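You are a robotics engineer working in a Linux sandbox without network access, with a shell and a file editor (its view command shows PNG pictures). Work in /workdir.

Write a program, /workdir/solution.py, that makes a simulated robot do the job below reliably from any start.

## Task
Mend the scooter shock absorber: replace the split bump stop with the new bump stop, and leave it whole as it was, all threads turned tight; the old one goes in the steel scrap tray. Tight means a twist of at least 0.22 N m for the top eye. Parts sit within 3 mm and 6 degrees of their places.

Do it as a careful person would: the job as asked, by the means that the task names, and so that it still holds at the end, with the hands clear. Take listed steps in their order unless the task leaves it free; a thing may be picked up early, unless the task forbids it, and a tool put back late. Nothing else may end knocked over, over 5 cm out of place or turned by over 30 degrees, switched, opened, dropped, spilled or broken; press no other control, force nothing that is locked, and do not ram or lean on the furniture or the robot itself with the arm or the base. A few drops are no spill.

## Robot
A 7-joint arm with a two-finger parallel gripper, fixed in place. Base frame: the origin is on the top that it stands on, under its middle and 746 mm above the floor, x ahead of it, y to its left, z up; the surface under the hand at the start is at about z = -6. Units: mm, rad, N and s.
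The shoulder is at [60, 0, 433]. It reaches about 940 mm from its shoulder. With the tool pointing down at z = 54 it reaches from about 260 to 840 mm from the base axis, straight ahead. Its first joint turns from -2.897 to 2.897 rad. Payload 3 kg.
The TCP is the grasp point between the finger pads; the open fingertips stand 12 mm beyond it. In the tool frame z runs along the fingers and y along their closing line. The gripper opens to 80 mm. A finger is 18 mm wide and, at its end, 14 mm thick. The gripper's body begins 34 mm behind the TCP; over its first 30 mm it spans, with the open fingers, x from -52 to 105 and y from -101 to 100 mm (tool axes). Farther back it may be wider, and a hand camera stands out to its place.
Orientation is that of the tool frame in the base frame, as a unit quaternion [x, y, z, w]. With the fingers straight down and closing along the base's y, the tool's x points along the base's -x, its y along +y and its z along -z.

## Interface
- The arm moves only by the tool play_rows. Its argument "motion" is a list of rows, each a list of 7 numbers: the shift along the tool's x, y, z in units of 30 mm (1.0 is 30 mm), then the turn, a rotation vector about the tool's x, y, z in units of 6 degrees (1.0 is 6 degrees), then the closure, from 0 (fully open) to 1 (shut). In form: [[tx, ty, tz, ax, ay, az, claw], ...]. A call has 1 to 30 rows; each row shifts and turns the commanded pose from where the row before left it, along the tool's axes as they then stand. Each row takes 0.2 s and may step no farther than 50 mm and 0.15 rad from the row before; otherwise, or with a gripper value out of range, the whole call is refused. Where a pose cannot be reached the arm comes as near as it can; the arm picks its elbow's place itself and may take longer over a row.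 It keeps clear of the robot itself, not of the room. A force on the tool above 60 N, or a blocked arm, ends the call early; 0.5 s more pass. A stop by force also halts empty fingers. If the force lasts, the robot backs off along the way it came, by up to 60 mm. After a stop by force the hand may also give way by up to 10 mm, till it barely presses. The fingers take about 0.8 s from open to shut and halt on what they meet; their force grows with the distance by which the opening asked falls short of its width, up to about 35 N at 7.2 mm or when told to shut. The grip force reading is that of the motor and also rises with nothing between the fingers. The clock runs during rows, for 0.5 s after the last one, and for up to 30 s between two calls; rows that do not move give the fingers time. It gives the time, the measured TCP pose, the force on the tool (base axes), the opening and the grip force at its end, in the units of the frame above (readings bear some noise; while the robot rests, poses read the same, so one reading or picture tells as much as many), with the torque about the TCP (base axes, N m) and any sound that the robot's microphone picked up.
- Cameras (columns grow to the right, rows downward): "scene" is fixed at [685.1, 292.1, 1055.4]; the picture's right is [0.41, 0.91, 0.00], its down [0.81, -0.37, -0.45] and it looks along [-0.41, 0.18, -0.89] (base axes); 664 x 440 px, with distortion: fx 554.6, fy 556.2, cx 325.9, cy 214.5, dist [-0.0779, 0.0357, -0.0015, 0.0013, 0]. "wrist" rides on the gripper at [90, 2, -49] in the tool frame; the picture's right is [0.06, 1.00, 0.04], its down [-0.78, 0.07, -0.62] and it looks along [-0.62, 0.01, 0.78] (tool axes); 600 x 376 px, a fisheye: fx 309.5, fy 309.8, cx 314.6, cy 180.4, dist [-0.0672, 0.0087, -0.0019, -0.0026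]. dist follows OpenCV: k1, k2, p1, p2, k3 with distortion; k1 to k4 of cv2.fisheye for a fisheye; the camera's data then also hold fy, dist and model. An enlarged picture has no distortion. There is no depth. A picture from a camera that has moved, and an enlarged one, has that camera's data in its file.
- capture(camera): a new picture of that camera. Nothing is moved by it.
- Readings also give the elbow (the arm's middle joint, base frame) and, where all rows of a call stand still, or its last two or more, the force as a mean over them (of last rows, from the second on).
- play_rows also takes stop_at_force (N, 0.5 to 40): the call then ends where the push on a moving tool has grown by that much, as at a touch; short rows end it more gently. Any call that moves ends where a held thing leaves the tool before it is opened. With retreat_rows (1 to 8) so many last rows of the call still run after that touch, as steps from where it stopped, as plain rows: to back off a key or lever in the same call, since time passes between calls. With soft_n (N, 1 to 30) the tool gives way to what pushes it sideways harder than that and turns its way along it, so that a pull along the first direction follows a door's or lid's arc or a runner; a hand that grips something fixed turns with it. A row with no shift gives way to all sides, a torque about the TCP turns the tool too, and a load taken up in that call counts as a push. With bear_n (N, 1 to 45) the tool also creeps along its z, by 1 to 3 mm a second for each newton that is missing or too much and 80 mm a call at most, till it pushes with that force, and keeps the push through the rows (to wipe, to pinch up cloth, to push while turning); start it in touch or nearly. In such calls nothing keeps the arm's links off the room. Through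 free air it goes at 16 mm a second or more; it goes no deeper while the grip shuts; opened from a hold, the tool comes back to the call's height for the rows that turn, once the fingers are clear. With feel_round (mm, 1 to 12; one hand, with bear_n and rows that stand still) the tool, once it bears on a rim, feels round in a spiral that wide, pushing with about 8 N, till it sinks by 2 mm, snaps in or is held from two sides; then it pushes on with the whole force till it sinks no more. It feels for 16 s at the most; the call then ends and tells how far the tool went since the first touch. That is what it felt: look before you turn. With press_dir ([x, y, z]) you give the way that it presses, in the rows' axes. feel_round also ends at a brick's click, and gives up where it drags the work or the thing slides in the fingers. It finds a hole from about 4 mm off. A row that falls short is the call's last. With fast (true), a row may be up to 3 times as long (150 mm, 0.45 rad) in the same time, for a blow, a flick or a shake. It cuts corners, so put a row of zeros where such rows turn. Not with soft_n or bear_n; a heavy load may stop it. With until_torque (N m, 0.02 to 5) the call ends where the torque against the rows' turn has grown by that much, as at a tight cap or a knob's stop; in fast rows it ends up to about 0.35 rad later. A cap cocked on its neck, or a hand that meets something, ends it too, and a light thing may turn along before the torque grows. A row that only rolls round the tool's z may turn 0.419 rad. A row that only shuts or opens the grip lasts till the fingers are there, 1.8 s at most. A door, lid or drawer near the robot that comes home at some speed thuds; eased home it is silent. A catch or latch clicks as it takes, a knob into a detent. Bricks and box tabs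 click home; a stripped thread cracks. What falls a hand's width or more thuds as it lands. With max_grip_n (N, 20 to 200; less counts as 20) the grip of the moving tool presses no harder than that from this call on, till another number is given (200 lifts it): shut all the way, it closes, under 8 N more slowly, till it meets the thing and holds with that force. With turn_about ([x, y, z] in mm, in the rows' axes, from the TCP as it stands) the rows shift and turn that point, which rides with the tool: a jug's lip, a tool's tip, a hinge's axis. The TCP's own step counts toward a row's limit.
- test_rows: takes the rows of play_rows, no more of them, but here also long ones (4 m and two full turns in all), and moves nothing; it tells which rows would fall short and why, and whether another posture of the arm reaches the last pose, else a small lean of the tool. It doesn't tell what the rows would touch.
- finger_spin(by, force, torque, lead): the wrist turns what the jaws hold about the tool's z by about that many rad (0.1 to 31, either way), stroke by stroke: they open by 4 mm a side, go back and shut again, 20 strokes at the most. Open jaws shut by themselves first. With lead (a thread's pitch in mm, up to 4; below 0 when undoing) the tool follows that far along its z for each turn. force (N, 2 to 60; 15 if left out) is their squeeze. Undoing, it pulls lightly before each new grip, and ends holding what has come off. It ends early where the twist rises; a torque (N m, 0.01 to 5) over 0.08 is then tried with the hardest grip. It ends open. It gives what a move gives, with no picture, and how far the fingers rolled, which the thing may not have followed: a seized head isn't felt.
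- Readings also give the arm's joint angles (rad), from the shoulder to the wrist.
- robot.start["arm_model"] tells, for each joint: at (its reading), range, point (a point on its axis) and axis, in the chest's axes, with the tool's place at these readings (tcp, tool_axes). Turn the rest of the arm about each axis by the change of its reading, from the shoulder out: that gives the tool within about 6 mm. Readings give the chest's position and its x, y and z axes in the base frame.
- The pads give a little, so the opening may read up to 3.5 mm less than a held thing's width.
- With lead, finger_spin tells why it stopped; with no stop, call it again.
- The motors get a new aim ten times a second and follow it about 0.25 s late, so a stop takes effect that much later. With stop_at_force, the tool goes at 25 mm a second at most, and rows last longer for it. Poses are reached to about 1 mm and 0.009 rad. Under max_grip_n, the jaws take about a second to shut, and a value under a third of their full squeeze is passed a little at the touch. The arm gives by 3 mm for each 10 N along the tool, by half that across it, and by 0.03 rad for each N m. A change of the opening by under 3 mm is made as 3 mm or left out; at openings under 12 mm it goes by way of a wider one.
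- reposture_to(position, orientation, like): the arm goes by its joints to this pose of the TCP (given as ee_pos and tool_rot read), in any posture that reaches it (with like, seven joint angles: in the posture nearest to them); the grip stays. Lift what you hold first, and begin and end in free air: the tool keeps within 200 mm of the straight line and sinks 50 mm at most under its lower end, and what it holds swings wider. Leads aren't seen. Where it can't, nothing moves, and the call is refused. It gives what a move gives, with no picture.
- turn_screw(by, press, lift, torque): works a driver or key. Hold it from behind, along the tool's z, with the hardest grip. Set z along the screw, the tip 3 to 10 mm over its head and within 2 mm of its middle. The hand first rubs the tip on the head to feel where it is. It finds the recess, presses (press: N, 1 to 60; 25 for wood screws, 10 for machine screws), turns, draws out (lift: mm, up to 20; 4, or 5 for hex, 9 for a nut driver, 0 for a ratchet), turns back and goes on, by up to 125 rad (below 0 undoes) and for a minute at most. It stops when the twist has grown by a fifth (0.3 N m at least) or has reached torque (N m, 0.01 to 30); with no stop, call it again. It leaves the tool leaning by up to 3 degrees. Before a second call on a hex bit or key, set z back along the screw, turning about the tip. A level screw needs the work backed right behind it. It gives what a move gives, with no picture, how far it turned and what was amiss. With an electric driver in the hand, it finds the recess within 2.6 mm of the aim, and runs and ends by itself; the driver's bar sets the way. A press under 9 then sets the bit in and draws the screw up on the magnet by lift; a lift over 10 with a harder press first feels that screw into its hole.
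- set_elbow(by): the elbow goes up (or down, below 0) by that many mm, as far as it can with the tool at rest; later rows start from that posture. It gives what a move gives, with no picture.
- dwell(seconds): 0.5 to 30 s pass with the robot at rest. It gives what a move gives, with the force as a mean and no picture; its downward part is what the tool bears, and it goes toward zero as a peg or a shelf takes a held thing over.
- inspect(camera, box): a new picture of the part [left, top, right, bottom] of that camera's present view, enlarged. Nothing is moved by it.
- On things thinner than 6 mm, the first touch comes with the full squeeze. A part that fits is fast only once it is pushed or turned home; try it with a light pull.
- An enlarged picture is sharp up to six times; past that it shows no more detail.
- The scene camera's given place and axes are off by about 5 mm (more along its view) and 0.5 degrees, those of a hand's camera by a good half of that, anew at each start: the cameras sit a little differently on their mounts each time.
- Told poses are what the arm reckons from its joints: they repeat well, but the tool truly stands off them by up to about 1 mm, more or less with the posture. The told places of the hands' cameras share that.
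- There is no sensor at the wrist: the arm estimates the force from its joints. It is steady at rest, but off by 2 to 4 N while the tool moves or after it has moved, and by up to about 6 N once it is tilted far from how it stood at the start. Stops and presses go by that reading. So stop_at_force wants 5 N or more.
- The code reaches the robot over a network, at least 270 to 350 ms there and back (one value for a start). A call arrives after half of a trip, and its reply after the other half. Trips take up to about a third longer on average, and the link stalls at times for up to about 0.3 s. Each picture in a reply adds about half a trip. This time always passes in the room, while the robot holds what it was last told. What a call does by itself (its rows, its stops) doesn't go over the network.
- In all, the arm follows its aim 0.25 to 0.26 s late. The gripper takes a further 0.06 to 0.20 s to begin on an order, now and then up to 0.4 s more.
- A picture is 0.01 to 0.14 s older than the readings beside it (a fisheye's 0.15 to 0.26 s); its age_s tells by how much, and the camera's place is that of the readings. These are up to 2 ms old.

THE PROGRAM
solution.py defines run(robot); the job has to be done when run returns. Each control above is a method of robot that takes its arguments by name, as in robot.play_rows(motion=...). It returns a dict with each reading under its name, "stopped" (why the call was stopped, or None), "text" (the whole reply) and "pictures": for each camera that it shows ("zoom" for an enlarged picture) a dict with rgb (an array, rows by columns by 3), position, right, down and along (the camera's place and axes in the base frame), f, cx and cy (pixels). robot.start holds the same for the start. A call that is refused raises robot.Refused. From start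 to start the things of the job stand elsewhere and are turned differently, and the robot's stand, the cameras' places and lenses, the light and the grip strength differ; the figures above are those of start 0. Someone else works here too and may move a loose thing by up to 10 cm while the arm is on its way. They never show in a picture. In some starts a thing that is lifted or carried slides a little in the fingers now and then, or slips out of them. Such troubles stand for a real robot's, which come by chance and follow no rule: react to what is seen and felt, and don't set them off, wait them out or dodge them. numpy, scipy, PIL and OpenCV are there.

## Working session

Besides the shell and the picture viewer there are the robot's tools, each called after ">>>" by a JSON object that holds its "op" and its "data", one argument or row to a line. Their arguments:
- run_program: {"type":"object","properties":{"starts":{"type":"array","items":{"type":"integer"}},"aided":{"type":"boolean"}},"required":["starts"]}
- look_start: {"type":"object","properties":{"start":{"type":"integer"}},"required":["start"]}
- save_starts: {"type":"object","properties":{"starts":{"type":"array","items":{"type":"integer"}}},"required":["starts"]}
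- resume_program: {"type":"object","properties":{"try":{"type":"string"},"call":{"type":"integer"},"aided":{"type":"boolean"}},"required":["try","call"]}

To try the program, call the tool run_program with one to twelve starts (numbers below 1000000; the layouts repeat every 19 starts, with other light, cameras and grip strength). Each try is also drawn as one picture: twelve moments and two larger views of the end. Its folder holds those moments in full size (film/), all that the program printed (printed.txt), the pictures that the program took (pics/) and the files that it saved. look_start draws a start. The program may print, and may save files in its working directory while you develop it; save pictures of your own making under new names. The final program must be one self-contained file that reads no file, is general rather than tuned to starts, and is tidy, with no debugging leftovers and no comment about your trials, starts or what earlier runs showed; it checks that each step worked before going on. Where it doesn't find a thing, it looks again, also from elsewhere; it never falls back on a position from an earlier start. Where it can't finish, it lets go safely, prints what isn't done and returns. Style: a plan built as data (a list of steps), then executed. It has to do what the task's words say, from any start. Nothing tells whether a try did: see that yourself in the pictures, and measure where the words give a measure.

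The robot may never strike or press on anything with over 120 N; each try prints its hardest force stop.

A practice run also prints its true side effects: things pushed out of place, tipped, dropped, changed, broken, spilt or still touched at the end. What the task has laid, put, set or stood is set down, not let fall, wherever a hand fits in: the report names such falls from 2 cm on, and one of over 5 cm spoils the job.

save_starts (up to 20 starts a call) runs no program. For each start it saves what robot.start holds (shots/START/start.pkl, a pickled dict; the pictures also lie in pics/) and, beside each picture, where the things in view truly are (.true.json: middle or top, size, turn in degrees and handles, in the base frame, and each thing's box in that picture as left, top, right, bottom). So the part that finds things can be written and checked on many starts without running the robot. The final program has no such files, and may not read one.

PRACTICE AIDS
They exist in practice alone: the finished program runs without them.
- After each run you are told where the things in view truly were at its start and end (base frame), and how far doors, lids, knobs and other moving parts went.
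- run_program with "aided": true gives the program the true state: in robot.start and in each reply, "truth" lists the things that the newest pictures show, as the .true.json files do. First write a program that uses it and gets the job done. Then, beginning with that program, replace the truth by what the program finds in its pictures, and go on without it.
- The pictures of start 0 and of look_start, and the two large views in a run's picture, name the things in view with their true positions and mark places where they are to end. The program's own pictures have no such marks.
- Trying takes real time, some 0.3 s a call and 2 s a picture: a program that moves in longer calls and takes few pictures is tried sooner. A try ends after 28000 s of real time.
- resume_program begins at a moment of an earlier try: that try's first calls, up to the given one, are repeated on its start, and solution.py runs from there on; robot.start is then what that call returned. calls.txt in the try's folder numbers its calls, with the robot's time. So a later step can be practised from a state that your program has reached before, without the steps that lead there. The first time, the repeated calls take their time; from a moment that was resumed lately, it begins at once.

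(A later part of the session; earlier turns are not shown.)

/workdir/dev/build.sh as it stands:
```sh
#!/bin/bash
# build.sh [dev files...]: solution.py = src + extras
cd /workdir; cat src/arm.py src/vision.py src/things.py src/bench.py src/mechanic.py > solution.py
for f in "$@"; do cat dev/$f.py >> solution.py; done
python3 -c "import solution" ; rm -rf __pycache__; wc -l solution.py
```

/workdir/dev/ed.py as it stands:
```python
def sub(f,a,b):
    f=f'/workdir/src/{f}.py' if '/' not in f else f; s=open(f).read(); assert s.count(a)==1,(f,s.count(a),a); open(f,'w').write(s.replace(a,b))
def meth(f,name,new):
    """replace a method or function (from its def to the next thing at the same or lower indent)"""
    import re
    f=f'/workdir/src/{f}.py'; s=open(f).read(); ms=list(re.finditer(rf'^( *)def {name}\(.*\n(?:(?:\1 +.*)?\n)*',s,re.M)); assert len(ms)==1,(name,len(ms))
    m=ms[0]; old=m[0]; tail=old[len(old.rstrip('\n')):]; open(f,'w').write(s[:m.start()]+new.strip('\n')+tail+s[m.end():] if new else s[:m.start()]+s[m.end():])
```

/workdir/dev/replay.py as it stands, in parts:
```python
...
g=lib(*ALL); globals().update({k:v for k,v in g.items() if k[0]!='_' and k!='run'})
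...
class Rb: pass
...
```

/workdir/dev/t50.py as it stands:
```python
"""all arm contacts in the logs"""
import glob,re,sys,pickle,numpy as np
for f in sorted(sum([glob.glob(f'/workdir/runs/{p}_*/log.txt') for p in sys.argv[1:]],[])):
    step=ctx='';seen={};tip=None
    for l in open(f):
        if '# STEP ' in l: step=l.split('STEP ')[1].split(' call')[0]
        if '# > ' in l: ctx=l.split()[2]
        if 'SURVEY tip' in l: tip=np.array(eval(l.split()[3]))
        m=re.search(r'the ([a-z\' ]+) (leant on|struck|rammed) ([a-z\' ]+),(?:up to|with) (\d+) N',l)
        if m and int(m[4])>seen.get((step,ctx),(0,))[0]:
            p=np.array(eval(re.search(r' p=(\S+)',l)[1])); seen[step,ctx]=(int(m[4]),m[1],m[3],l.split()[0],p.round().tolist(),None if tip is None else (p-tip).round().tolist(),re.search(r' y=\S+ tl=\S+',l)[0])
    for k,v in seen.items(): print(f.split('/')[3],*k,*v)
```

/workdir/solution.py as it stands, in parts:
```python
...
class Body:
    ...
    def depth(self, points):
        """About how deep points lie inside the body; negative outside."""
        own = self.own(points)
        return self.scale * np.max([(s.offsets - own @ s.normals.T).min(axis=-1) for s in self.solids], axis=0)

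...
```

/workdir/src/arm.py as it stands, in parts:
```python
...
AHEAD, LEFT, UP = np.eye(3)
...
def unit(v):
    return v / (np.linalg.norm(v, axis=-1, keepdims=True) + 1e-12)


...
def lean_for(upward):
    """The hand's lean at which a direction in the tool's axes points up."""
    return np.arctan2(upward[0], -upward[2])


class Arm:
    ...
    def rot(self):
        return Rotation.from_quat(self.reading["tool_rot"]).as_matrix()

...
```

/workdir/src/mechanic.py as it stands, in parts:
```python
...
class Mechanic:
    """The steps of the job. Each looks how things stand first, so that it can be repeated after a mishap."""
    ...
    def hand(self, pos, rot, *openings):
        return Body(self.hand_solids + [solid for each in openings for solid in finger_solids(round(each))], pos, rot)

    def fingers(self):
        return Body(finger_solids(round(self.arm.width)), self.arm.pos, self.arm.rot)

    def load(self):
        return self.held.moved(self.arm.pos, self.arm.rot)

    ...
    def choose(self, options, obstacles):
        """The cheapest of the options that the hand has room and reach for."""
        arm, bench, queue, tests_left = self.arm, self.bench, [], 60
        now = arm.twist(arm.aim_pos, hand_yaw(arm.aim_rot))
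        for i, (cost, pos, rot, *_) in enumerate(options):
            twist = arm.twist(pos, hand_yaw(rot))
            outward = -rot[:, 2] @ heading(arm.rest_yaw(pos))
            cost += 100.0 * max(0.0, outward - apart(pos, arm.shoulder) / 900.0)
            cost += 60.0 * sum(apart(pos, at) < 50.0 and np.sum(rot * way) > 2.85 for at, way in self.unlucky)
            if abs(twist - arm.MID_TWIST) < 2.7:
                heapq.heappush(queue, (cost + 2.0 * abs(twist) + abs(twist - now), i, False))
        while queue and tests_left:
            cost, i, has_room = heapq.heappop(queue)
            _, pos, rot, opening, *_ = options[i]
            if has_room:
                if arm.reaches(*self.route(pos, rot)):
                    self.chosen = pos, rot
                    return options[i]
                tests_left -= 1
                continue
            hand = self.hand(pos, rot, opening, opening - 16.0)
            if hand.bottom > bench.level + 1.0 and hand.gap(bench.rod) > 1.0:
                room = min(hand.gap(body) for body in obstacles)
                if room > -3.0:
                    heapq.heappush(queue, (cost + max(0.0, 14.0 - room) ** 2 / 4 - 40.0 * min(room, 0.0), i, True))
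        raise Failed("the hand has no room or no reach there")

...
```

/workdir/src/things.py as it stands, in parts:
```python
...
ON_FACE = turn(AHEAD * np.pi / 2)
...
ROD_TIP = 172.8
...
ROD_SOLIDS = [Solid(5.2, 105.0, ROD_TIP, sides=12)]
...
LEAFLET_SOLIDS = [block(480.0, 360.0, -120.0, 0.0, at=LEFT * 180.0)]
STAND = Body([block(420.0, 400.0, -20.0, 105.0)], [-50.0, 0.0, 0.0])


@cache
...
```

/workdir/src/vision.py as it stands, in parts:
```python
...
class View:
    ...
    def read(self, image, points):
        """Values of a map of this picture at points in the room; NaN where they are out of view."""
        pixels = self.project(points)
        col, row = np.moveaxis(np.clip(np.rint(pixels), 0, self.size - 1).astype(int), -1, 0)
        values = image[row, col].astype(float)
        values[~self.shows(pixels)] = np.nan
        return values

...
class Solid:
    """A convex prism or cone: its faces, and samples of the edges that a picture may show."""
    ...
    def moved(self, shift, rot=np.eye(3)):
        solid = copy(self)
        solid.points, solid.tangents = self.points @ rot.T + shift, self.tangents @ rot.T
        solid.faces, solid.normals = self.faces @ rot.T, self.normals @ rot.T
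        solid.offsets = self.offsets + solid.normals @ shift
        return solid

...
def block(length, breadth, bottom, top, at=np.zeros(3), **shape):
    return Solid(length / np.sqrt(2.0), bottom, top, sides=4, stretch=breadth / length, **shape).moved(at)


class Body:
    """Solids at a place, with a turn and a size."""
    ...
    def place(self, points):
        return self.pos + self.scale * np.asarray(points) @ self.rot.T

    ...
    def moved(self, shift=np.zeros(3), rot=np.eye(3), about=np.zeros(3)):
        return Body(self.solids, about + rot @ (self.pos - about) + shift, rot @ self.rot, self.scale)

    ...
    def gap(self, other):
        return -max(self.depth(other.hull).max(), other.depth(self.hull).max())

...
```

```bash
cd /workdir/dev && cat ed.py && cat hooks.py | sed -n 1,200p | grep -n "choose\|room" ; python3 - <<'E'
import re
def rep(f,a,b):
    p='/workdir/src/'+f; s=open(p).read(); assert s.count(a)==1,(f,a,s.count(a)); open(p,'w').write(s.replace(a,b))
rep('things.py','''STAND = Body([block(420.0, 400.0, -20.0, 105.0)], [-50.0, 0.0, 0.0])
''','''STAND = Body([block(420.0, 400.0, -20.0, 105.0)], [-50.0, 0.0, 0.0])
FOREARM_END_SOLIDS = [Solid(48.0, -130.0, 130.0, sides=16).moved(AHEAD * 88.0 - UP * 207.0, ON_FACE)]
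''')
rep('mechanic.py','''    def fingers(self):
''','''    def forearm_end(self, pos, rot):
        """The broad end of the forearm at a pose of the hand, with the elbow about where it is."""
        across = unit(np.cross(rot[:, 2], self.arm.reading["elbow"] - pos))
        return Body(FOREARM_END_SOLIDS, pos, np.column_stack([np.cross(across, rot[:, 2]), across, rot[:, 2]]))

    def fingers(self):
''')
rep('mechanic.py','''                room = min(hand.gap(body) for body in obstacles)
''','''                room = min(self.forearm_end(pos, rot).gap(bench.rod), *map(hand.gap, obstacles))
''')
E
cat > t53.py <<'E'
"""forearm-end model (elbow-based) against the joints' own"""
from replay import *
C=pickle.load(open('low.pk','rb')); errs=[]; G=[]
for c in C:
    P,A,t=c['fk']; rot=Rotation.from_quat(c['quat']).as_matrix()
    m=Rb(); m.arm=Rb(); m.arm.reading={'elbow':P[3].tolist()}
    b=Mechanic.forearm_end(m,c['low'],rot)
    errs.append((np.linalg.norm(b.place([88,0,-207])-(P[5]+c['low']-t)),c['run'],c['n'],round(lean_for(rot[2]),2),np.round(c['q'],1).tolist()))
    rod=Body(ROD_SOLIDS,c['tip']-UP*ROD_TIP); G.append((round(b.gap(rod),1),c['hit'],c['run'],c['step']))
e=np.array([x[0] for x in errs]); print(np.percentile(e,[50,90,99,100])); print(*sorted(errs)[-4:],sep='\n')
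print(*sorted(G)[:24],sep='\n'); print([sum(g[0]<k for g in G) for k in (0,4,8,11,14)])
E
python3 t53.py
```

```text
def sub(f,a,b):
    f=f'/workdir/src/{f}.py' if '/' not in f else f; s=open(f).read(); assert s.count(a)==1,(f,s.count(a),a); open(f,'w').write(s.replace(a,b))
def meth(f,name,new):
    """replace a method or function (from its def to the next thing at the same or lower indent)"""
    import re
    f=f'/workdir/src/{f}.py'; s=open(f).read(); ms=list(re.finditer(rf'^( *)def {name}\(.*\n(?:(?:\1 +.*)?\n)*',s,re.M)); assert len(ms)==1,(name,len(ms))
    m=ms[0]; old=m[0]; tail=old[len(old.rstrip('\n')):]; open(f,'w').write(s[:m.start()]+new.strip('\n')+tail+s[m.end():] if new else s[:m.start()]+s[m.end():])
37:_wrap('choose', lambda m, r, o, ob: _L[0].note('CHOSE', _f(r.pos), 'twist', _f(m.arm.twist(r.pos, hand_yaw(r.rot)), 2), 'lean', _f(lean_for(r.rot[2]), 2), 'open', round(r.opening), 'room', round(min(m.hand(*r[1:4]).gap(b) for b in ob)), '' if r.square else 'ASKEW'))
[ 16.5  38.4  76.5 174.5]
(np.float64(135.29987397881192), '012_start1', 189, np.float64(-0.4), [-0.3, 1.0, 0.9, 2.6, 1.0, -0.4, -2.4])
(np.float64(164.74070907648917), '012_start2', 139, np.float64(-0.2), [-2.1, -0.6, 2.6, 2.8, -0.6, -0.5, 0.7])
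(np.float64(170.2326164920514), '014_start13', 311, np.float64(-0.4), [0.8, 0.7, -0.1, 2.4, -0.4, -0.4, 0.2])
(np.float64(174.4691614886792), '014_start9', 311, np.float64(-0.2), [1.6, 0.7, 0.2, 2.7, 0.1, -0.4, -0.4])
(np.float64(-8.7), 0, '014_start8', 'fit the new bump stop')
(np.float64(-5.5), 0, '012_start1', 'take off the top plate')
(np.float64(-4.4), 0, '035_start0', 'take off the top plate')
(np.float64(-3.9), 0, '021_start55', 'take off the top plate')
(np.float64(-2.0), 0, '013_start1', 'take off the top plate')
(np.float64(-1.4), 0, '034_start218', 'take off the top plate')
(np.float64(-0.7), 0, '014_start9', 'take off the top plate')
(np.float64(0.5), 0, '018_start28', 'take off the top plate')
(np.float64(0.6), 0, '018_start28', 'fit the top plate')
(np.float64(2.8), 0, '021_start57', 'fit the new bump stop')
(np.float64(3.6), 0, '016_start36', 'fit the top plate')
(np.float64(3.7), 0, '016_start35', 'fit the new bump stop')
(np.float64(3.7), 0, '021_start55', 'fit the top plate')
(np.float64(4.1), 0, '013_start0', 'take off the top plate')
(np.float64(4.2), 1, '013_start1', 'fit the top plate')
(np.float64(4.5), 0, '014_start9', 'fit the top plate')
(np.float64(4.8), 0, '016_start19', 'fit the new bump stop')
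(np.float64(5.4), 0, '018_start28', 'screw the top eye on tight')
(np.float64(5.7), 0, '016_start19', 'fit the top plate')
(np.float64(5.8), 0, '014_start0', 'take off the top plate')
(np.float64(6.2), 0, '015_start16', 'fit the new bump stop')
(np.float64(6.2), 0, '021_start54', 'fit the new bump stop')
(np.float64(6.2), 1, '042_start509', 'fit the top plate')
(np.float64(6.5), 0, '012_start3', 'take off the top plate')
[np.int64(7), np.int64(13), np.int64(26), np.int64(42), np.int64(62)]
```

```bash
cd /workdir/dev && python3 - <<'E'
from ed import *
sub('things','''FOREARM_END_SOLIDS = [Solid(48.0, -130.0, 130.0, sides=16).moved(AHEAD * 88.0 - UP * 207.0, ON_FACE)]
''','''FOREARM_SWEEP = [Solid(175.0, -260.0, -157.0, sides=16)]    # where the forearm's end may be, in the tool's axes
''')
meth('mechanic','forearm_end','')
sub('mechanic','''                room = min(self.forearm_end(pos, rot).gap(bench.rod), *map(hand.gap, obstacles))
''','''                room = min(hand.gap(body) for body in obstacles)
                cost += 50.0 * (Body(FOREARM_SWEEP, pos, rot).depth(bench.tip) > 0.0)
''')
E
cd /workdir; dev/build.sh; diff solution.py dev/solution_040.py; dev/build.sh logger hooks; cat dev/show.sh
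```

```text
1460 solution.py
653d652
< FOREARM_SWEEP = [Solid(175.0, -260.0, -157.0, sides=16)]    # where the forearm's end may be, in the tool's axes
1051d1049
<                 cost += 50.0 * (Body(FOREARM_SWEEP, pos, rot).depth(bench.tip) > 0.0)
1564 solution.py
#!/bin/bash
# show.sh RUN PATTERN LINES [nth]: log from nth match on, compact
f=/workdir/runs/$1/log.txt; n=$(grep -n -- "$2" $f | sed -n "${4:-1}p" | cut -d: -f1)
tail -n +$n $f | grep -v " pic \|every row" | sed 's/; the commanded.*//; s/ t=[0-9]*//; s/ g=[0-9]* */ /; s/stop_at_force/saf/; s/stopped in row/@/; s/^   //; s/ Tz=/ T/' | cut -c1-${W:-150} | head -$3
```

>>> {"op": "run_program", "data": {
  "starts": [509,1,0,54,28,4,8,14,55,3,56,34],
  "aided": true
}}

```text
start 509: the program ran to its end; ended at 906 s after 479 calls; force stops 0; side effects: none; picture: runs/043_start509/film.png
truly, at the start (base frame, mm): spring seat middle [156.0, 461.0, 65.0], turned 46.0 degrees; new bump stop middle [161.0, 577.0, 6.0], turned -152.0 degrees; coil spring middle [156.0, 461.0, 110.0], turned 46.0 degrees; top plate middle [156.0, 461.0, 156.0], turned 46.0 degrees; top eye middle [156.0, 461.0, 186.0], turned 46.0 degrees; scrap top [384.0, 424.0, 0.0], turned -178.0 degrees; leaflet middle [10.0, 685.0, 125.0], turned 67.0 degrees
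truly, at the end (base frame, mm): spring seat middle [156.0, 462.0, 65.0], turned 46.0 degrees; coil spring middle [156.0, 460.0, 110.0], turned 51.0 degrees; top plate middle [156.0, 461.0, 156.0], turned 42.0 degrees; top eye middle [156.0, 461.0, 186.0], turned 47.0 degrees; split bump stop middle [393.0, 432.0, 10.0], turned -4.0 degrees; scrap top [384.0, 425.0, 0.0], turned -178.0 degrees; leaflet middle [10.0, 685.0, 125.0], turned 67.0 degrees
The shock absorber is mended.

start 1: the program ran to its end; ended at 658 s after 654 calls; force stops 0; side effects: none; picture: runs/043_start1/film.png
truly, at the start (base frame, mm): spring seat middle [259.0, 435.0, 66.0], turned 40.0 degrees; new bump stop middle [359.0, 384.0, 8.0], turned 151.0 degrees; dust sleeve middle [259.0, 435.0, 107.0], turned 40.0 degrees; coil spring middle [259.0, 435.0, 111.0], turned 40.0 degrees; top plate middle [259.0, 435.0, 157.0], turned 40.0 degrees; top eye middle [259.0, 435.0, 188.0], turned 79.0 degrees; scrap top [382.0, 715.0, 2.0], turned 38.0 degrees
truly, at the end (base frame, mm): spring seat middle [259.0, 435.0, 66.0], turned 40.0 degrees; new bump stop middle [260.0, 435.0, 117.0], turned 119.0 degrees; steel stop ring middle [259.0, 435.0, 132.0], turned 30.0 degrees; dust sleeve middle [609.0, 634.0, 15.0], turned -21.0 degrees; coil spring middle [465.0, 455.0, 38.0], turned 19.0 degrees; top plate middle [343.0, 258.0, 5.0], turned 19.0 degrees; top eye middle [385.0, 511.0, 23.0], turned -121.0 degrees; split bump stop middle [384.0, 723.0, 12.0], turned 37.0 degrees; scrap top [382.0, 715.0, 2.0], turned 38.0 degrees; leaflet middle [34.0, 516.0, 127.0], turned 53.0 degrees
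take off the dust sleeve: the part slipped out of the fingers
fit the dust sleeve: the hand has no room or no reach there
fit the dust sleeve: the hand has no room or no reach there
fit the dust sleeve: the hand has no room or no reach there
fit the dust sleeve: the hand has no room or no reach there
fit the dust sleeve: the hand has no room or no reach there
fit the dust sleeve: the hand has no room or no reach there
Not done: fit the dust sleeve; fit the coil spring; fit the top plate; screw the top eye on tight; take the hand clear and look the work over

start 0: the program ran to its end; ended at 1429 s after 735 calls; force stops 0; side effects: none; picture: runs/043_start0/film.png
truly, at the start (base frame, mm): spring seat middle [219.0, 372.0, 61.0], turned 49.0 degrees; new bump stop middle [250.0, 476.0, 3.0], turned 123.0 degrees; dust sleeve middle [219.0, 372.0, 101.0], turned 49.0 degrees; coil spring middle [219.0, 372.0, 106.0], turned 49.0 degrees; top plate middle [219.0, 372.0, 151.0], turned 49.0 degrees; top eye middle [219.0, 372.0, 181.0], turned 49.0 degrees; scrap top [381.0, 664.0, -3.0], turned 31.0 degrees
truly, at the end (base frame, mm): spring seat middle [218.0, 372.0, 61.0], turned 49.0 degrees; coil spring middle [220.0, 373.0, 106.0], turned 54.0 degrees; top plate middle [219.0, 371.0, 151.0], turned 60.0 degrees; top eye middle [219.0, 372.0, 181.0], turned 49.0 degrees; split bump stop middle [376.0, 670.0, 7.0], turned 102.0 degrees; scrap top [381.0, 665.0, -3.0], turned 31.0 degrees; leaflet middle [80.0, 530.0, 132.0], turned 47.0 degrees; steel scrap tray middle [381.0, 665.0, 6.0], turned 31.0 degrees
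The shock absorber is mended.

start 54: the program ran to its end; ended at 1307 s after 645 calls; force stops 0; side effects: none; picture: runs/043_start54/film.png
truly, at the start (base frame, mm): spring seat middle [394.0, 87.0, 62.0], turned -2.0 degrees; new bump stop middle [454.0, 8.0, 4.0], turned -28.0 degrees; dust sleeve middle [394.0, 87.0, 102.0], turned -2.0 degrees; coil spring middle [394.0, 87.0, 106.0], turned -2.0 degrees; top plate middle [394.0, 87.0, 151.0], turned -2.0 degrees; top eye middle [394.0, 87.0, 183.0], turned 25.0 degrees; scrap top [545.0, -40.0, -2.0], turned -133.0 degrees; leaflet middle [325.0, 386.0, 135.0], turned -6.0 degrees
truly, at the end (base frame, mm): spring seat middle [394.0, 87.0, 62.0], turned -2.0 degrees; dust sleeve middle [394.0, 87.0, 102.0], turned 0.0 degrees; coil spring middle [393.0, 87.0, 106.0], turned -7.0 degrees; top plate middle [394.0, 87.0, 151.0], turned 41.0 degrees; top eye middle [394.0, 87.0, 181.0], turned -1.0 degrees; split bump stop middle [554.0, -37.0, 7.0], turned -17.0 degrees; scrap top [546.0, -40.0, -2.0], turned -133.0 degrees; steel scrap tray middle [546.0, -40.0, 6.0], turned -133.0 degrees
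fit the top plate: the part slipped out of the fingers
The shock absorber is mended.

start 28: the program ran to its end; ended at 1162 s after 610 calls; force stops 0; side effects: none; picture: runs/043_start28/film.png
truly, at the start (base frame, mm): spring seat middle [105.0, 429.0, 61.0], turned 50.0 degrees; new bump stop middle [100.0, 572.0, 4.0], turned -43.0 degrees; dust sleeve middle [105.0, 429.0, 100.0], turned 50.0 degrees; coil spring middle [105.0, 429.0, 104.0], turned 50.0 degrees; top plate middle [105.0, 429.0, 148.0], turned 50.0 degrees; top eye middle [105.0, 429.0, 177.0], turned 50.0 degrees; scrap top [328.0, 579.0, -1.0], turned -154.0 degrees; leaflet middle [-61.0, 594.0, 139.0], turned 49.0 degrees
truly, at the end (base frame, mm): spring seat middle [105.0, 429.0, 61.0], turned 50.0 degrees; coil spring middle [104.0, 428.0, 104.0], turned 53.0 degrees; top plate middle [104.0, 429.0, 148.0], turned 46.0 degrees; top eye middle [105.0, 429.0, 177.0], turned 51.0 degrees; split bump stop middle [331.0, 586.0, 8.0], turned 26.0 degrees; scrap top [328.0, 579.0, -1.0], turned -154.0 degrees; leaflet middle [-61.0, 594.0, 139.0], turned 49.0 degrees
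The shock absorber is mended.

start 4: the program ran to its end; ended at 680 s after 395 calls; force stops 0; side effects: none; picture: runs/043_start4/film.png
truly, at the start (base frame, mm): spring seat middle [283.0, 281.0, 59.0], turned 40.0 degrees; new bump stop middle [335.0, 391.0, 1.0], turned -155.0 degrees; coil spring middle [283.0, 281.0, 103.0], turned 40.0 degrees; top plate middle [283.0, 281.0, 148.0], turned 40.0 degrees; top eye middle [283.0, 281.0, 177.0], turned 40.0 degrees; scrap top [508.0, 321.0, -4.0], turned 104.0 degrees; leaflet middle [89.0, 494.0, 128.0], turned 26.0 degrees
truly, at the end (base frame, mm): spring seat middle [283.0, 281.0, 59.0], turned 40.0 degrees; new bump stop middle [286.0, 471.0, 7.0], turned -164.0 degrees; steel stop ring middle [521.0, 465.0, -3.0], turned 34.0 degrees; dust sleeve middle [528.0, 192.0, 27.0], turned 0.0 degrees; coil spring middle [420.0, 93.0, 31.0], turned 3.0 degrees; top plate middle [435.0, 184.0, -2.0], turned 18.0 degrees; top eye middle [347.0, 149.0, 7.0], turned -73.0 degrees; split bump stop middle [513.0, 330.0, 5.0], turned 46.0 degrees; scrap top [508.0, 321.0, -4.0], turned 104.0 degrees; leaflet middle [89.0, 494.0, 128.0], turned 26.0 degrees
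unscrew the top eye: the part slipped out of the fingers
fit the new bump stop: the part slipped out of the fingers
fit the new bump stop: the new bump stop was not found
fit the new bump stop: the new bump stop was not found
fit the new bump stop: the new bump stop was not found
fit the new bump stop: the new bump stop was not found
fit the new bump stop: the new bump stop was not found
Not done: fit the new bump stop; fit the stop ring; fit the dust sleeve; fit the coil spring; fit the top plate; screw the top eye on tight; take the hand clear and look the work over

start 8: the program ran to its end; ended at 1052 s after 545 calls; force stops 0; side effects: none; picture: runs/043_start8/film.png
truly, at the start (base frame, mm): spring seat middle [262.0, 387.0, 58.0], turned 50.0 degrees; new bump stop middle [426.0, 481.0, 6.0], turned -125.0 degrees; dust sleeve middle [262.0, 387.0, 94.0], turned 50.0 degrees; coil spring middle [262.0, 387.0, 98.0], turned 50.0 degrees; top plate middle [262.0, 387.0, 138.0], turned 50.0 degrees; top eye middle [262.0, 387.0, 165.0], turned 50.0 degrees; scrap top [493.0, 593.0, 1.0], turned -64.0 degrees; leaflet middle [146.0, 604.0, 127.0], turned 59.0 degrees; steel scrap tray middle [493.0, 593.0, 9.0], turned -64.0 degrees
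truly, at the end (base frame, mm): spring seat middle [262.0, 388.0, 58.0], turned 50.0 degrees; dust sleeve middle [263.0, 388.0, 94.0], turned 47.0 degrees; coil spring middle [262.0, 389.0, 98.0], turned 50.0 degrees; top plate middle [262.0, 387.0, 138.0], turned 51.0 degrees; top eye middle [262.0, 387.0, 165.0], turned 51.0 degrees; split bump stop middle [496.0, 599.0, 10.0], turned 46.0 degrees; scrap top [493.0, 594.0, 1.0], turned -64.0 degrees; leaflet middle [146.0, 604.0, 127.0], turned 59.0 degrees; steel scrap tray middle [493.0, 594.0, 10.0], turned -64.0 degrees
The shock absorber is mended.

start 14: the program ran to its end; ended at 970 s after 589 calls; force stops 0; side effects: sh sleeve is still touched; picture: runs/043_start14/film.png
truly, at the start (base frame, mm): spring seat middle [240.0, 497.0, 61.0], turned 49.0 degrees; new bump stop middle [482.0, 552.0, 1.0], turned -89.0 degrees; dust sleeve middle [240.0, 497.0, 103.0], turned 49.0 degrees; coil spring middle [240.0, 497.0, 107.0], turned 49.0 degrees; top plate middle [240.0, 497.0, 154.0], turned 49.0 degrees; top eye middle [240.0, 497.0, 185.0], turned 49.0 degrees; scrap top [366.0, 648.0, -5.0], turned -180.0 degrees; fork oil bottle cap middle [-368.0, 355.0, 154.0], turned 8.0 degrees; fork oil bottle middle [-368.0, 355.0, 76.0], turned 8.0 degrees
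truly, at the end (base frame, mm): spring seat middle [240.0, 497.0, 61.0], turned 49.0 degrees; new bump stop middle [240.0, 498.0, 114.0], turned -74.0 degrees; steel stop ring middle [240.0, 497.0, 129.0], turned 24.0 degrees; dust sleeve middle [226.0, 460.0, 394.0], turned 70.0 degrees; coil spring middle [185.0, 361.0, 32.0], turned 53.0 degrees; top plate middle [405.0, 432.0, -3.0], turned 39.0 degrees; top eye middle [298.0, 365.0, 16.0], turned 60.0 degrees; split bump stop middle [368.0, 659.0, 5.0], turned 52.0 degrees; scrap top [366.0, 648.0, -5.0], turned -180.0 degrees; leaflet middle [130.0, 704.0, 123.0], turned 47.0 degrees
take off the dust sleeve: the part slipped out of the fingers
fit the dust sleeve: the dust sleeve was not found
fit the dust sleeve: the dust sleeve was not found
fit the dust sleeve: the dust sleeve was not found
fit the dust sleeve: the dust sleeve was not found
fit the dust sleeve: the dust sleeve was not found
fit the dust sleeve: the dust sleeve was not found
Not done: fit the dust sleeve; fit the coil spring; fit the top plate; screw the top eye on tight; take the hand clear and look the work over

start 55: the program ran to its end; ended at 1095 s after 565 calls; force stops 0; side effects: none; picture: runs/043_start55/film.png
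truly, at the start (base frame, mm): spring seat middle [361.0, 333.0, 66.0], turned 40.0 degrees; new bump stop middle [543.0, 405.0, 7.0], turned 171.0 degrees; coil spring middle [361.0, 333.0, 110.0], turned 40.0 degrees; top plate middle [361.0, 333.0, 156.0], turned 40.0 degrees; top eye middle [361.0, 333.0, 186.0], turned -108.0 degrees; scrap top [604.0, 475.0, 2.0], turned 151.0 degrees; leaflet middle [230.0, 492.0, 125.0], turned 59.0 degrees
truly, at the end (base frame, mm): spring seat middle [361.0, 333.0, 65.0], turned 40.0 degrees; coil spring middle [360.0, 332.0, 110.0], turned 40.0 degrees; top plate middle [361.0, 333.0, 155.0], turned 72.0 degrees; top eye middle [361.0, 333.0, 185.0], turned 41.0 degrees; split bump stop middle [615.0, 480.0, 11.0], turned 25.0 degrees; scrap top [604.0, 475.0, 2.0], turned 151.0 degrees; leaflet middle [230.0, 492.0, 125.0], turned 59.0 degrees; steel scrap tray middle [604.0, 475.0, 10.0], turned 151.0 degrees
The shock absorber is mended.

start 3: the program ran to its end; ended at 1042 s after 544 calls; force stops 0; side effects: none; picture: runs/043_start3/film.png
truly, at the start (base frame, mm): spring seat middle [175.0, 408.0, 56.0], turned 48.0 degrees; new bump stop middle [317.0, 335.0, -1.0], turned 29.0 degrees; dust sleeve middle [175.0, 408.0, 96.0], turned 48.0 degrees; coil spring middle [175.0, 408.0, 100.0], turned 48.0 degrees; top plate middle [175.0, 408.0, 144.0], turned 48.0 degrees; top eye middle [175.0, 408.0, 173.0], turned 48.0 degrees; scrap top [358.0, 527.0, -6.0], turned -50.0 degrees
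truly, at the end (base frame, mm): spring seat middle [175.0, 408.0, 56.0], turned 48.0 degrees; dust sleeve middle [175.0, 408.0, 96.0], turned 45.0 degrees; coil spring middle [176.0, 408.0, 100.0], turned 41.0 degrees; top plate middle [175.0, 409.0, 144.0], turned 44.0 degrees; top eye middle [175.0, 408.0, 173.0], turned -131.0 degrees; split bump stop middle [365.0, 528.0, 3.0], turned 36.0 degrees; scrap top [358.0, 527.0, -6.0], turned -50.0 degrees; leaflet middle [-2.0, 637.0, 125.0], turned 53.0 degrees; steel scrap tray middle [358.0, 527.0, 2.0], turned -50.0 degrees
The shock absorber is mended.

start 56: the program ran to its end; ended at 1141 s after 591 calls; force stops 0; side effects: none; picture: runs/043_start56/film.png
truly, at the start (base frame, mm): spring seat middle [292.0, 449.0, 65.0], turned 41.0 degrees; new bump stop middle [521.0, 495.0, 6.0], turned -148.0 degrees; coil spring middle [292.0, 449.0, 110.0], turned 41.0 degrees; top plate middle [292.0, 449.0, 157.0], turned 41.0 degrees; top eye middle [292.0, 449.0, 187.0], turned 41.0 degrees; scrap top [391.0, 613.0, 0.0], turned -64.0 degrees
truly, at the end (base frame, mm): spring seat middle [292.0, 449.0, 65.0], turned 41.0 degrees; coil spring middle [293.0, 449.0, 110.0], turned 37.0 degrees; top plate middle [293.0, 449.0, 156.0], turned 39.0 degrees; top eye middle [292.0, 449.0, 187.0], turned 42.0 degrees; split bump stop middle [392.0, 622.0, 10.0], turned 38.0 degrees; scrap top [391.0, 614.0, 0.0], turned -64.0 degrees; steel scrap tray middle [391.0, 614.0, 8.0], turned -64.0 degrees; leaflet middle [95.0, 648.0, 123.0], turned 34.0 degrees
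take off the top plate: the part slipped out of the fingers
take off the stop ring: the part slipped out of the fingers
fit the dust sleeve: the part slipped out of the fingers
The shock absorber is mended.

start 34: the program ran to its end; ended at 897 s after 482 calls; force stops 0; side effects: none; picture: runs/043_start34/film.png
truly, at the start (base frame, mm): spring seat middle [156.0, 461.0, 65.0], turned 46.0 degrees; new bump stop middle [161.0, 577.0, 6.0], turned -152.0 degrees; dust sleeve middle [156.0, 461.0, 106.0], turned 46.0 degrees; coil spring middle [156.0, 461.0, 110.0], turned 46.0 degrees; top plate middle [156.0, 461.0, 156.0], turned 46.0 degrees; top eye middle [156.0, 461.0, 186.0], turned 46.0 degrees; scrap top [384.0, 424.0, 0.0], turned -178.0 degrees
truly, at the end (base frame, mm): spring seat middle [156.0, 461.0, 65.0], turned 46.0 degrees; dust sleeve middle [157.0, 461.0, 106.0], turned 42.0 degrees; coil spring middle [157.0, 462.0, 110.0], turned 51.0 degrees; top plate middle [156.0, 461.0, 156.0], turned 101.0 degrees; top eye middle [156.0, 461.0, 186.0], turned 47.0 degrees; split bump stop middle [391.0, 427.0, 10.0], turned -3.0 degrees; scrap top [384.0, 424.0, 0.0], turned -178.0 degrees; leaflet middle [10.0, 685.0, 125.0], turned 67.0 degrees
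unscrew the top eye: the part slipped out of the fingers
The shock absorber is mended.
```

```bash
cd /workdir; python3 dev/t50.py 043; W=210 dev/show.sh 043_start14 "STEP take off the dust" 40
```

```text
# STEP take off the dust sleeve call 150 free_run 24.741600027117453
151 [15] p=[238.8,497.6,218.5] y=-109.8 tl=0.2 F=[0.3,-1.6,-1.1] T0.05 w=62.4 
# ROD[-0.2,0.3,0.2] dust sleeve err [-0.0,0.3,0.2] yaw 47.8 tilt 0.0 (0.97, 1.0) true [240,498,103] yaw 49 tilt 0
# > take dust sleeve
# CHOSE [240.0,498.3,142.6] twist 0.0 lean 0.0 open 54 room 90 
154 [6] p=[238.2,497.8,200.4] y=-109.8 tl=0.2 F=[0.7,-1.3,-0.2] T0.1 w=54.0 
155 [10] saf=10 p=[238.2,497.6,155.9] y=-109.8 tl=0.2 F=[0.0,-0.7,-0.9] T-0.09 w=54.0 
156 [2] saf=10 p=[239.5,498.4,151.4] y=-109.8 tl=0.2 F=[1.0,-2.0,-1.3] T0.09 w=54.0 
157 [2] saf=10 p=[240.8,498.7,146.6] y=-110.2 tl=0.4 F=[1.0,-1.4,-0.7] T-0.02 w=54.0 
158 [2] saf=10 p=[240.5,497.9,142.9] y=-110.2 tl=0.4 F=[0.6,-1.0,-1.1] T0.08 w=54.0 
159 [1] max_grip_n=20.0 p=[240.5,497.9,142.8] y=-110.2 tl=0.4 F=[0.6,-1.1,-1.0] T0.08 w=33.3 
# > lift
160 [25] saf=25 p=[240.0,497.6,260.4] y=-110.2 tl=0.2 F=[-0.1,-1.3,-3.2] T-0.22 w=33.3 
# > park True
# CHOSE [388.0,341.9,72.1] twist -0.02 lean -0.01 open 53 room 31 
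162 [30] p=[386.1,340.8,276.3] y=-135.1 tl=0.3 F=[-1.3,-0.3,-0.3] T-0.01 w=21.9 heard: thud | @ 19: the held thing left the tool
# FAILED in park the part slipped out of the fingers
# STEPFAIL take off the dust sleeve the part slipped out of the fingers
# > recover
163 [1] p=[386.4,340.8,276.4] y=-135.1 tl=0.3 F=[-1.3,-0.7,-0.5] T-0.01 w=44.7 
164 [8] p=[385.4,340.7,400.0] y=-135.1 tl=0.3 F=[-1.1,-0.2,-1.8] T-0.17 w=44.7 
165 reposture_toposition=[386.1,340.8,400.0] like=[0.442,0.405,0.757,2.279,-0.483,0.618,0.712] orientation=[-0.39277012945686574,0.919636681198851,0.0,0.0] p=[386.5,340.8,400.2] y=-133.6 tl=0.1 F=[-1.1,0.1,-0.8
# STEP take off the dust sleeve call 165 free_run 24.741600027117453
166 [11] p=[240.0,498.2,218.7] y=-110.2 tl=0.2 F=[0.0,-1.6,-1.0] T0.05 w=44.7 
# ROD dust sleeve NONE true [282,294,9] yaw 121 tilt 90
# > take_stock dust sleeve
168 [14] p=[257.1,545.0,399.4] y=-109.8 tl=28.5 F=[-0.7,-2.4,-1.2] T-0.06 w=44.7 
# TABLE scrap tray err [-0.5,-0.4,0.6] yaw 0.0 tilt 0.0 (0.98, 1.0) true [366,648,3] yaw -180 tilt 0
# TABLE new bump stop err [-1.3,-0.2,1.1] yaw -0.1 tilt 0.0 (0.84, 0.96) true [482,552,1] yaw -89 tilt 0
# TABLE top eye err [-0.9,1.1,1.6] yaw 60.2 tilt 0.0 (0.87, 0.79) true [298,365,16] yaw 60 tilt 0
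# TABLE top plate err [-0.3,0.6,0.9] yaw 0.2 tilt 0.0 (0.98, 1.0) true [405,432,-3] yaw 39 tilt 0
# TABLE coil spring err [-0.1,0.4,0.3] yaw -0.5 tilt 0.0 (0.99, 0.96) true [185,361,32] yaw 53 tilt 0
# TABLE dust sleeve NONE true [282,294,9] yaw 121 tilt 90
# TABLE dust sleeve err [-0.6,1.2,2.2] yaw 30.8 tilt 90.0 (0.85, 1.0) true [282,294,9] yaw 121 tilt 90
177 [7] p=[313.4,407.3,399.9] y=-109.7 tl=28.5 F=[-0.5,-0.3,-0.9] T-0.04 w=44.7 
# TABLE dust sleeve err [-0.1,0.5,2.7] yaw 30.7 tilt 90.0 (0.88, 1.0) true [282,294,9] yaw 121 tilt 90
# STEP take off the stop ring call 179 free_run 24.741600027117453
180 [15] p=[240.1,498.5,218.6] y=-109.8 tl=0.1 F=[0.4,-0.5,-0.5] T0.03 w=44.7 
# ROD[-0.1,0.0,-0.8] steel stop ring err [-0.1,1.0,-0.5] yaw 48.3 tilt 0.1 (0.98, 1.0) true [240,497,129] yaw 49 tilt 0
# > take steel stop ring
```

View /workdir/runs/043_start14/film.png

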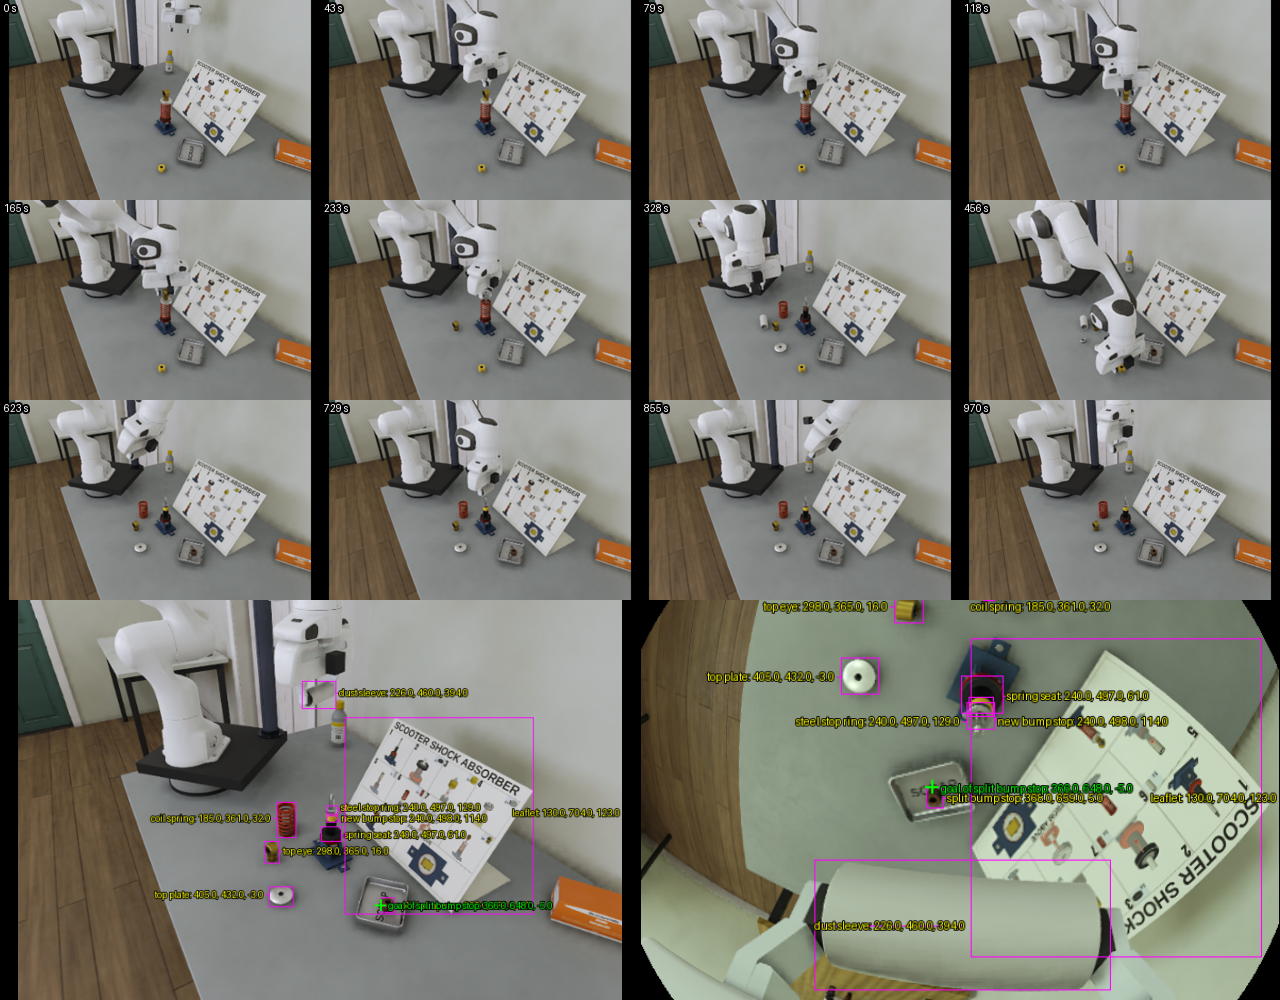

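```bash
cd /workdir && W=170 dev/show.sh 043_start14 "STEP fit the dust" 36; echo ======; W=170 dev/show.sh 043_start4 "STEP fit the new" 48 | grep -v "TABLE \(scrap\|top\|coil\|dust\|steel\|split\)"; echo =====; W=170 dev/show.sh 043_start1 "STEPFAIL take off the dust" 30 | grep -v "TABLE \(scrap\|top\|coil\|new\|steel\|split\)"; grep -B6 "STEPFAIL take off the dust" runs/043_start1/log.txt | cut -c1-220
```

```text
# STEP fit the dust sleeve call 288 free_run 24.741600027117453
289 [1] p=[240.7,497.8,218.9] y=-110.1 tl=0.1 F=[-0.7,0.4,-1.0] T0.14 w=40.8 
# ROD[-0.0,-0.2,-1.5] steel stop ring err [0.1,0.7,-1.2] yaw 49.2 tilt 0.4 (0.98, 0.98) true [240,497,129] yaw 24 tilt 0
# > take dust sleeve
# CHOSE [281.1,295.5,11.3] twist 1.18 lean 0.0 open 80 room 18 ASKEW
292 [16] p=[280.6,295.7,73.0] y=-59.5 tl=0.0 F=[-1.2,-0.7,0.9] T-0.03 w=79.8 
# TABLE dust sleeve err [0.9,-0.3,0.3] yaw 30.8 tilt 90.0 (1.0, 1.0) true [282,294,9] yaw 121 tilt 90
# CHOSE [282.9,293.7,9.3] twist 1.19 lean 0.0 open 80 room 17 ASKEW
295 [6] p=[282.6,293.4,50.3] y=-59.5 tl=0.0 F=[-1.2,0.2,-0.2] T0.02 w=79.8 
296 [7] saf=10 p=[283.1,293.8,23.1] y=-59.5 tl=0.0 F=[-0.6,0.2,1.0] T0.06 w=79.8 
297 [2] saf=10 p=[282.1,293.6,18.6] y=-59.0 tl=0.0 F=[0.3,1.0,1.6] T-0.13 w=79.8 
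298 [3] saf=10 p=[283.5,294.0,13.5] y=-59.5 tl=0.0 F=[0.5,0.2,1.3] T0.13 w=79.8 
299 [2] saf=10 p=[283.3,293.9,9.3] y=-59.5 tl=0.0 F=[0.1,0.0,2.1] T0.03 w=79.8 
300 [1] max_grip_n=20.0 p=[283.4,294.0,9.5] y=-59.5 tl=0.0 F=[0.7,0.2,3.2] T0.07 w=51.9 
# > lift
301 [4] saf=25 p=[283.3,293.4,24.3] y=-59.5 tl=0.0 F=[0.4,-0.4,0.0] T-0.17 w=51.9 
# > park False
# CHOSE [416.2,294.0,13.6] twist 0.1 lean -0.0 open 72 room 22 ASKEW
303 [30] p=[416.1,294.1,137.8] y=-135.2 tl=0.1 F=[-0.6,-0.1,1.8] T0.05 w=51.9 
304 [8] p=[416.2,293.5,39.2] y=-135.3 tl=0.1 F=[-1.7,0.0,0.0] T0.18 w=51.9 
305 [4] p=[415.7,293.4,20.2] y=-135.3 tl=0.1 F=[-0.9,0.6,-1.1] T0.08 w=51.9 
306 [28] saf=5 p=[416.6,294.1,9.6] y=-135.3 tl=0.1 F=[1.1,-0.6,-0.8] T0.03 w=51.9 @ 14: touch
# > let_go
307 [1] p=[415.6,293.6,9.8] y=-135.3 tl=0.1 F=[1.2,-0.1,-0.9] T0.06 w=67.8 
308 [6] p=[415.9,294.0,50.4] y=-135.3 tl=0.1 F=[1.3,1.1,-0.9] T-0.14 w=67.8 
309 [6] p=[416.4,293.8,71.3] y=-135.3 tl=0.1 F=[-0.5,0.4,-0.4] T-0.04 w=67.8 
# TABLE dust sleeve NONE true [416,294,66] yaw 45 tilt 90
# > take_stock dust sleeve
311 [24] p=[258.2,545.5,400.7] y=-110.0 tl=28.5 F=[0.9,-0.5,0.1] T0.01 w=67.8 
# TABLE scrap tray NONE true [366,648,3] yaw -180 tilt 0
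# TABLE scrap tray NONE true [366,648,3] yaw -180 tilt 0
# TABLE scrap tray NONE true [366,648,3] yaw -180 tilt 0
# TABLE top eye err [-1.2,1.1,1.6] yaw 59.3 tilt 0.0 (0.86, 0.79) true [298,365,16] yaw 60 tilt 0
# TABLE top plate err [-0.5,0.6,0.8] yaw 0.4 tilt 0.0 (0.98, 1.0) true [405,432,-3] yaw 39 tilt 0
# TABLE coil spring err [-0.2,0.8,0.7] yaw 1.1 tilt 0.0 (0.98, 0.95) true [185,361,32] yaw 53 tilt 0
# TABLE split bump stop NONE unseen
======
# STEP fit the new bump stop call 209 free_run 21.428127464222026
# > take new bump stop
# CHOSE [335.8,390.8,14.5] twist 0.79 lean 0.0 open 45 room 15 
211 [21] p=[337.1,391.5,55.9] y=-80.3 tl=0.0 F=[-1.1,2.4,-2.0] T-0.02 w=45.2 
# TABLE new bump stop err [0.2,-0.2,0.1] yaw -1.4 tilt 0.0 (0.89, 0.92) true [335,391,1] yaw -155 tilt 0
# CHOSE [335.2,390.8,14.0] twist 0.79 lean 0.0 open 45 room 15 
214 [6] p=[336.8,390.9,34.9] y=-80.3 tl=0.0 F=[-0.9,1.8,-3.1] T-0.02 w=45.2 
215 [3] saf=10 p=[337.4,390.9,28.6] y=-80.3 tl=0.2 F=[-1.5,1.8,-1.5] T-0.01 w=45.2 
216 [3] saf=10 p=[334.5,391.2,23.2] y=-80.3 tl=0.1 F=[1.0,2.5,0.3] T-0.03 w=45.2 
217 [3] saf=10 p=[335.4,390.7,17.8] y=-79.9 tl=0.5 F=[-1.4,3.2,0.2] T0.02 w=45.2 
218 [2] saf=10 p=[335.2,390.6,13.5] y=-79.9 tl=0.5 F=[-3.0,3.6,0.0] T0.06 w=45.2 
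219 [1] max_grip_n=20.0 p=[335.4,390.6,13.5] y=-79.9 tl=0.5 F=[-3.1,3.6,-0.2] T0.06 w=21.3 
# > lift
220 [4] saf=25 p=[335.1,390.5,28.5] y=-79.9 tl=0.5 F=[-1.5,4.4,-2.9] T-0.18 w=20.9 
# > put_on_rod
221 [25] p=[335.1,391.1,186.6] y=-79.8 tl=0.7 F=[0.3,2.7,-0.3] T-0.05 w=8.7 heard: thud | @ 10: the held thing left the tool
# FAILED in put_on_rod the part slipped out of the fingers
# STEPFAIL fit the new bump stop the part slipped out of the fingers
# > recover
222 [1] p=[335.0,390.9,186.4] y=-79.8 tl=0.6 F=[0.5,3.0,-0.6] T-0.07 w=44.8 
223 [13] p=[335.2,391.2,400.0] y=-79.8 tl=0.6 F=[-1.5,2.1,-3.0] T-0.06 w=44.8 
224 reposture_toposition=[335.1,391.1,400.0] like=[0.702,-0.063,0.208,2.857,0.049,0.346,0.178] orientation=[-0.4608528931295337,0.8874765410387693,0.0,0.0] p=[334.8,391.5
# STEP fit the new bump stop call 224 free_run 21.428127464222026
225 [9] p=[282.8,280.6,211.3] y=-128.3 tl=0.3 F=[-2.2,0.9,-0.8] T-0.14 w=44.8 
# ROD new bump stop NONE true [286,471,7] yaw -164 tilt 139
# > take_stock new bump stop
227 [15] p=[376.2,398.4,399.6] y=-128.4 tl=28.4 F=[-2.7,0.8,-1.0] T0.11 w=44.8 
# TABLE new bump stop NONE true [286,471,7] yaw -164 tilt 139
237 [9] p=[324.5,171.6,399.8] y=-128.3 tl=28.7 F=[-3.4,3.8,-3.1] T0.18 w=44.8 
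# TABLE new bump stop NONE true [286,471,7] yaw -164 tilt 139
240 [13] p=[283.5,281.0,400.1] y=145.3 tl=28.5 F=[0.9,1.4,0.3] T0.0 w=44.8 
# TABLE new bump stop NONE true [286,471,7] yaw -164 tilt 139
243 [11] p=[524.3,165.3,400.1] y=-174.6 tl=28.7 F=[-0.5,2.5,-1.7] T0.13 w=44.8 
# TABLE new bump stop NONE true [286,471,7] yaw -164 tilt 139
246 [18] p=[117.3,488.7,399.2] y=-82.8 tl=28.6 F=[-1.5,2.7,-1.9] T0.06 w=44.8 
# TABLE new bump stop NONE true [286,471,7] yaw -164 tilt 139
249 [11] p=[283.7,280.4,400.1] y=-42.5 tl=28.9 F=[-3.7,2.1,-0.8] T0.05 w=44.8 
# TABLE new bump stop NONE true [286,471,7] yaw -164 tilt 139
# TABLE new bump stop NONE true [286,471,7] yaw -164 tilt 139
253 [14] p=[258.6,248.9,400.2] y=43.4 tl=0.3 F=[-0.4,3.3,-3.2] T-0.06 w=44.8 
# TABLE new bump stop NONE true [286,471,7] yaw -164 tilt 139
=====
# STEPFAIL take off the dust sleeve the part slipped out of the fingers
# > recover
145 [1] p=[336.2,504.0,276.5] y=-117.1 tl=0.1 F=[0.0,1.0,2.1] T0.05 w=44.5 
146 [8] p=[336.6,503.6,400.5] y=-117.1 tl=0.0 F=[0.0,0.4,1.7] T-0.07 w=44.5 
147 reposture_toposition=[336.2,503.9,400.0] like=[0.572,0.204,0.541,2.47,-0.218,0.504,-0.066] orientation=[-0.5094787416290407,0.8604832432000574,0.0,0.0] p=[335.7,503.9
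# STEP take off the dust sleeve call 147 free_run 14.683836747031517
148 [8] p=[258.9,434.7,221.4] y=-114.7 tl=0.3 F=[-1.0,0.7,0.9] T0.04 w=44.5 
# ROD dust sleeve NONE true [609,634,15] yaw -21 tilt 90
# > take_stock dust sleeve
150 [14] p=[300.9,527.4,399.7] y=-114.7 tl=28.4 F=[2.0,-1.5,2.5] T-0.18 w=44.5 
# TABLE dust sleeve NONE true [609,634,15] yaw -21 tilt 90
# TABLE dust sleeve err [0.6,-1.4,1.1] yaw 66.8 tilt 90.0 (0.83, 1.0) true [609,634,15] yaw -21 tilt 90
159 [8] p=[324.5,338.2,400.2] y=-114.7 tl=28.6 F=[-0.6,0.1,1.2] T-0.05 w=44.5 
# TABLE dust sleeve NONE true [609,634,15] yaw -21 tilt 90
# TABLE dust sleeve NONE true [609,634,15] yaw -21 tilt 90
# TABLE dust sleeve NONE true [609,634,15] yaw -21 tilt 90
164 [13] p=[259.6,435.2,400.6] y=159.5 tl=28.7 F=[0.7,1.0,-0.5] T-0.03 w=44.5 
# TABLE dust sleeve NONE true [609,634,15] yaw -21 tilt 90
# TABLE dust sleeve NONE true [609,634,15] yaw -21 tilt 90
# TABLE dust sleeve NONE true [609,634,15] yaw -21 tilt 90
# TABLE dust sleeve NONE true [609,634,15] yaw -21 tilt 90
170 [11] p=[520.7,380.1,400.0] y=-160.4 tl=28.5 F=[1.7,1.3,-0.7] T-0.05 w=44.5 
# TABLE dust sleeve err [0.5,-0.3,1.0] yaw 68.6 tilt 90.0 (0.8, 1.0) true [609,634,15] yaw -21 tilt 90
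# STEP take off the stop ring call 172 free_run 14.683836747031517
173 [18] p=[259.2,434.5,221.4] y=-114.6 tl=0.1 F=[0.5,-0.2,0.6] T0.0 w=44.5 
142 [25] stop_at_force=25 t=276 p=[259.5,435.3,260.2] y=-114.5 tl=0.5 F=[-0.2,0.8,0.7] Tz=0.08 w=32.7 g=17 
   # > park True
143 test_rows [16] every row is in reach
   # CHOSE [430.9,591.4,76.3] twist 0.04 lean 0.01 open 53 room 42 
144 [30] t=280 p=[336.2,503.9,276.4] y=-117.1 tl=0.1 F=[0.3,0.5,2.2] Tz=0.01 w=20.5 g=0 heard: thud,thud | stopped in row 12: the held thing left the tool; the commanded pose is now the measured one
   # FAILED in park the part slipped out of the fingers
   # STEPFAIL take off the dust sleeve the part slipped out of the fingers
```

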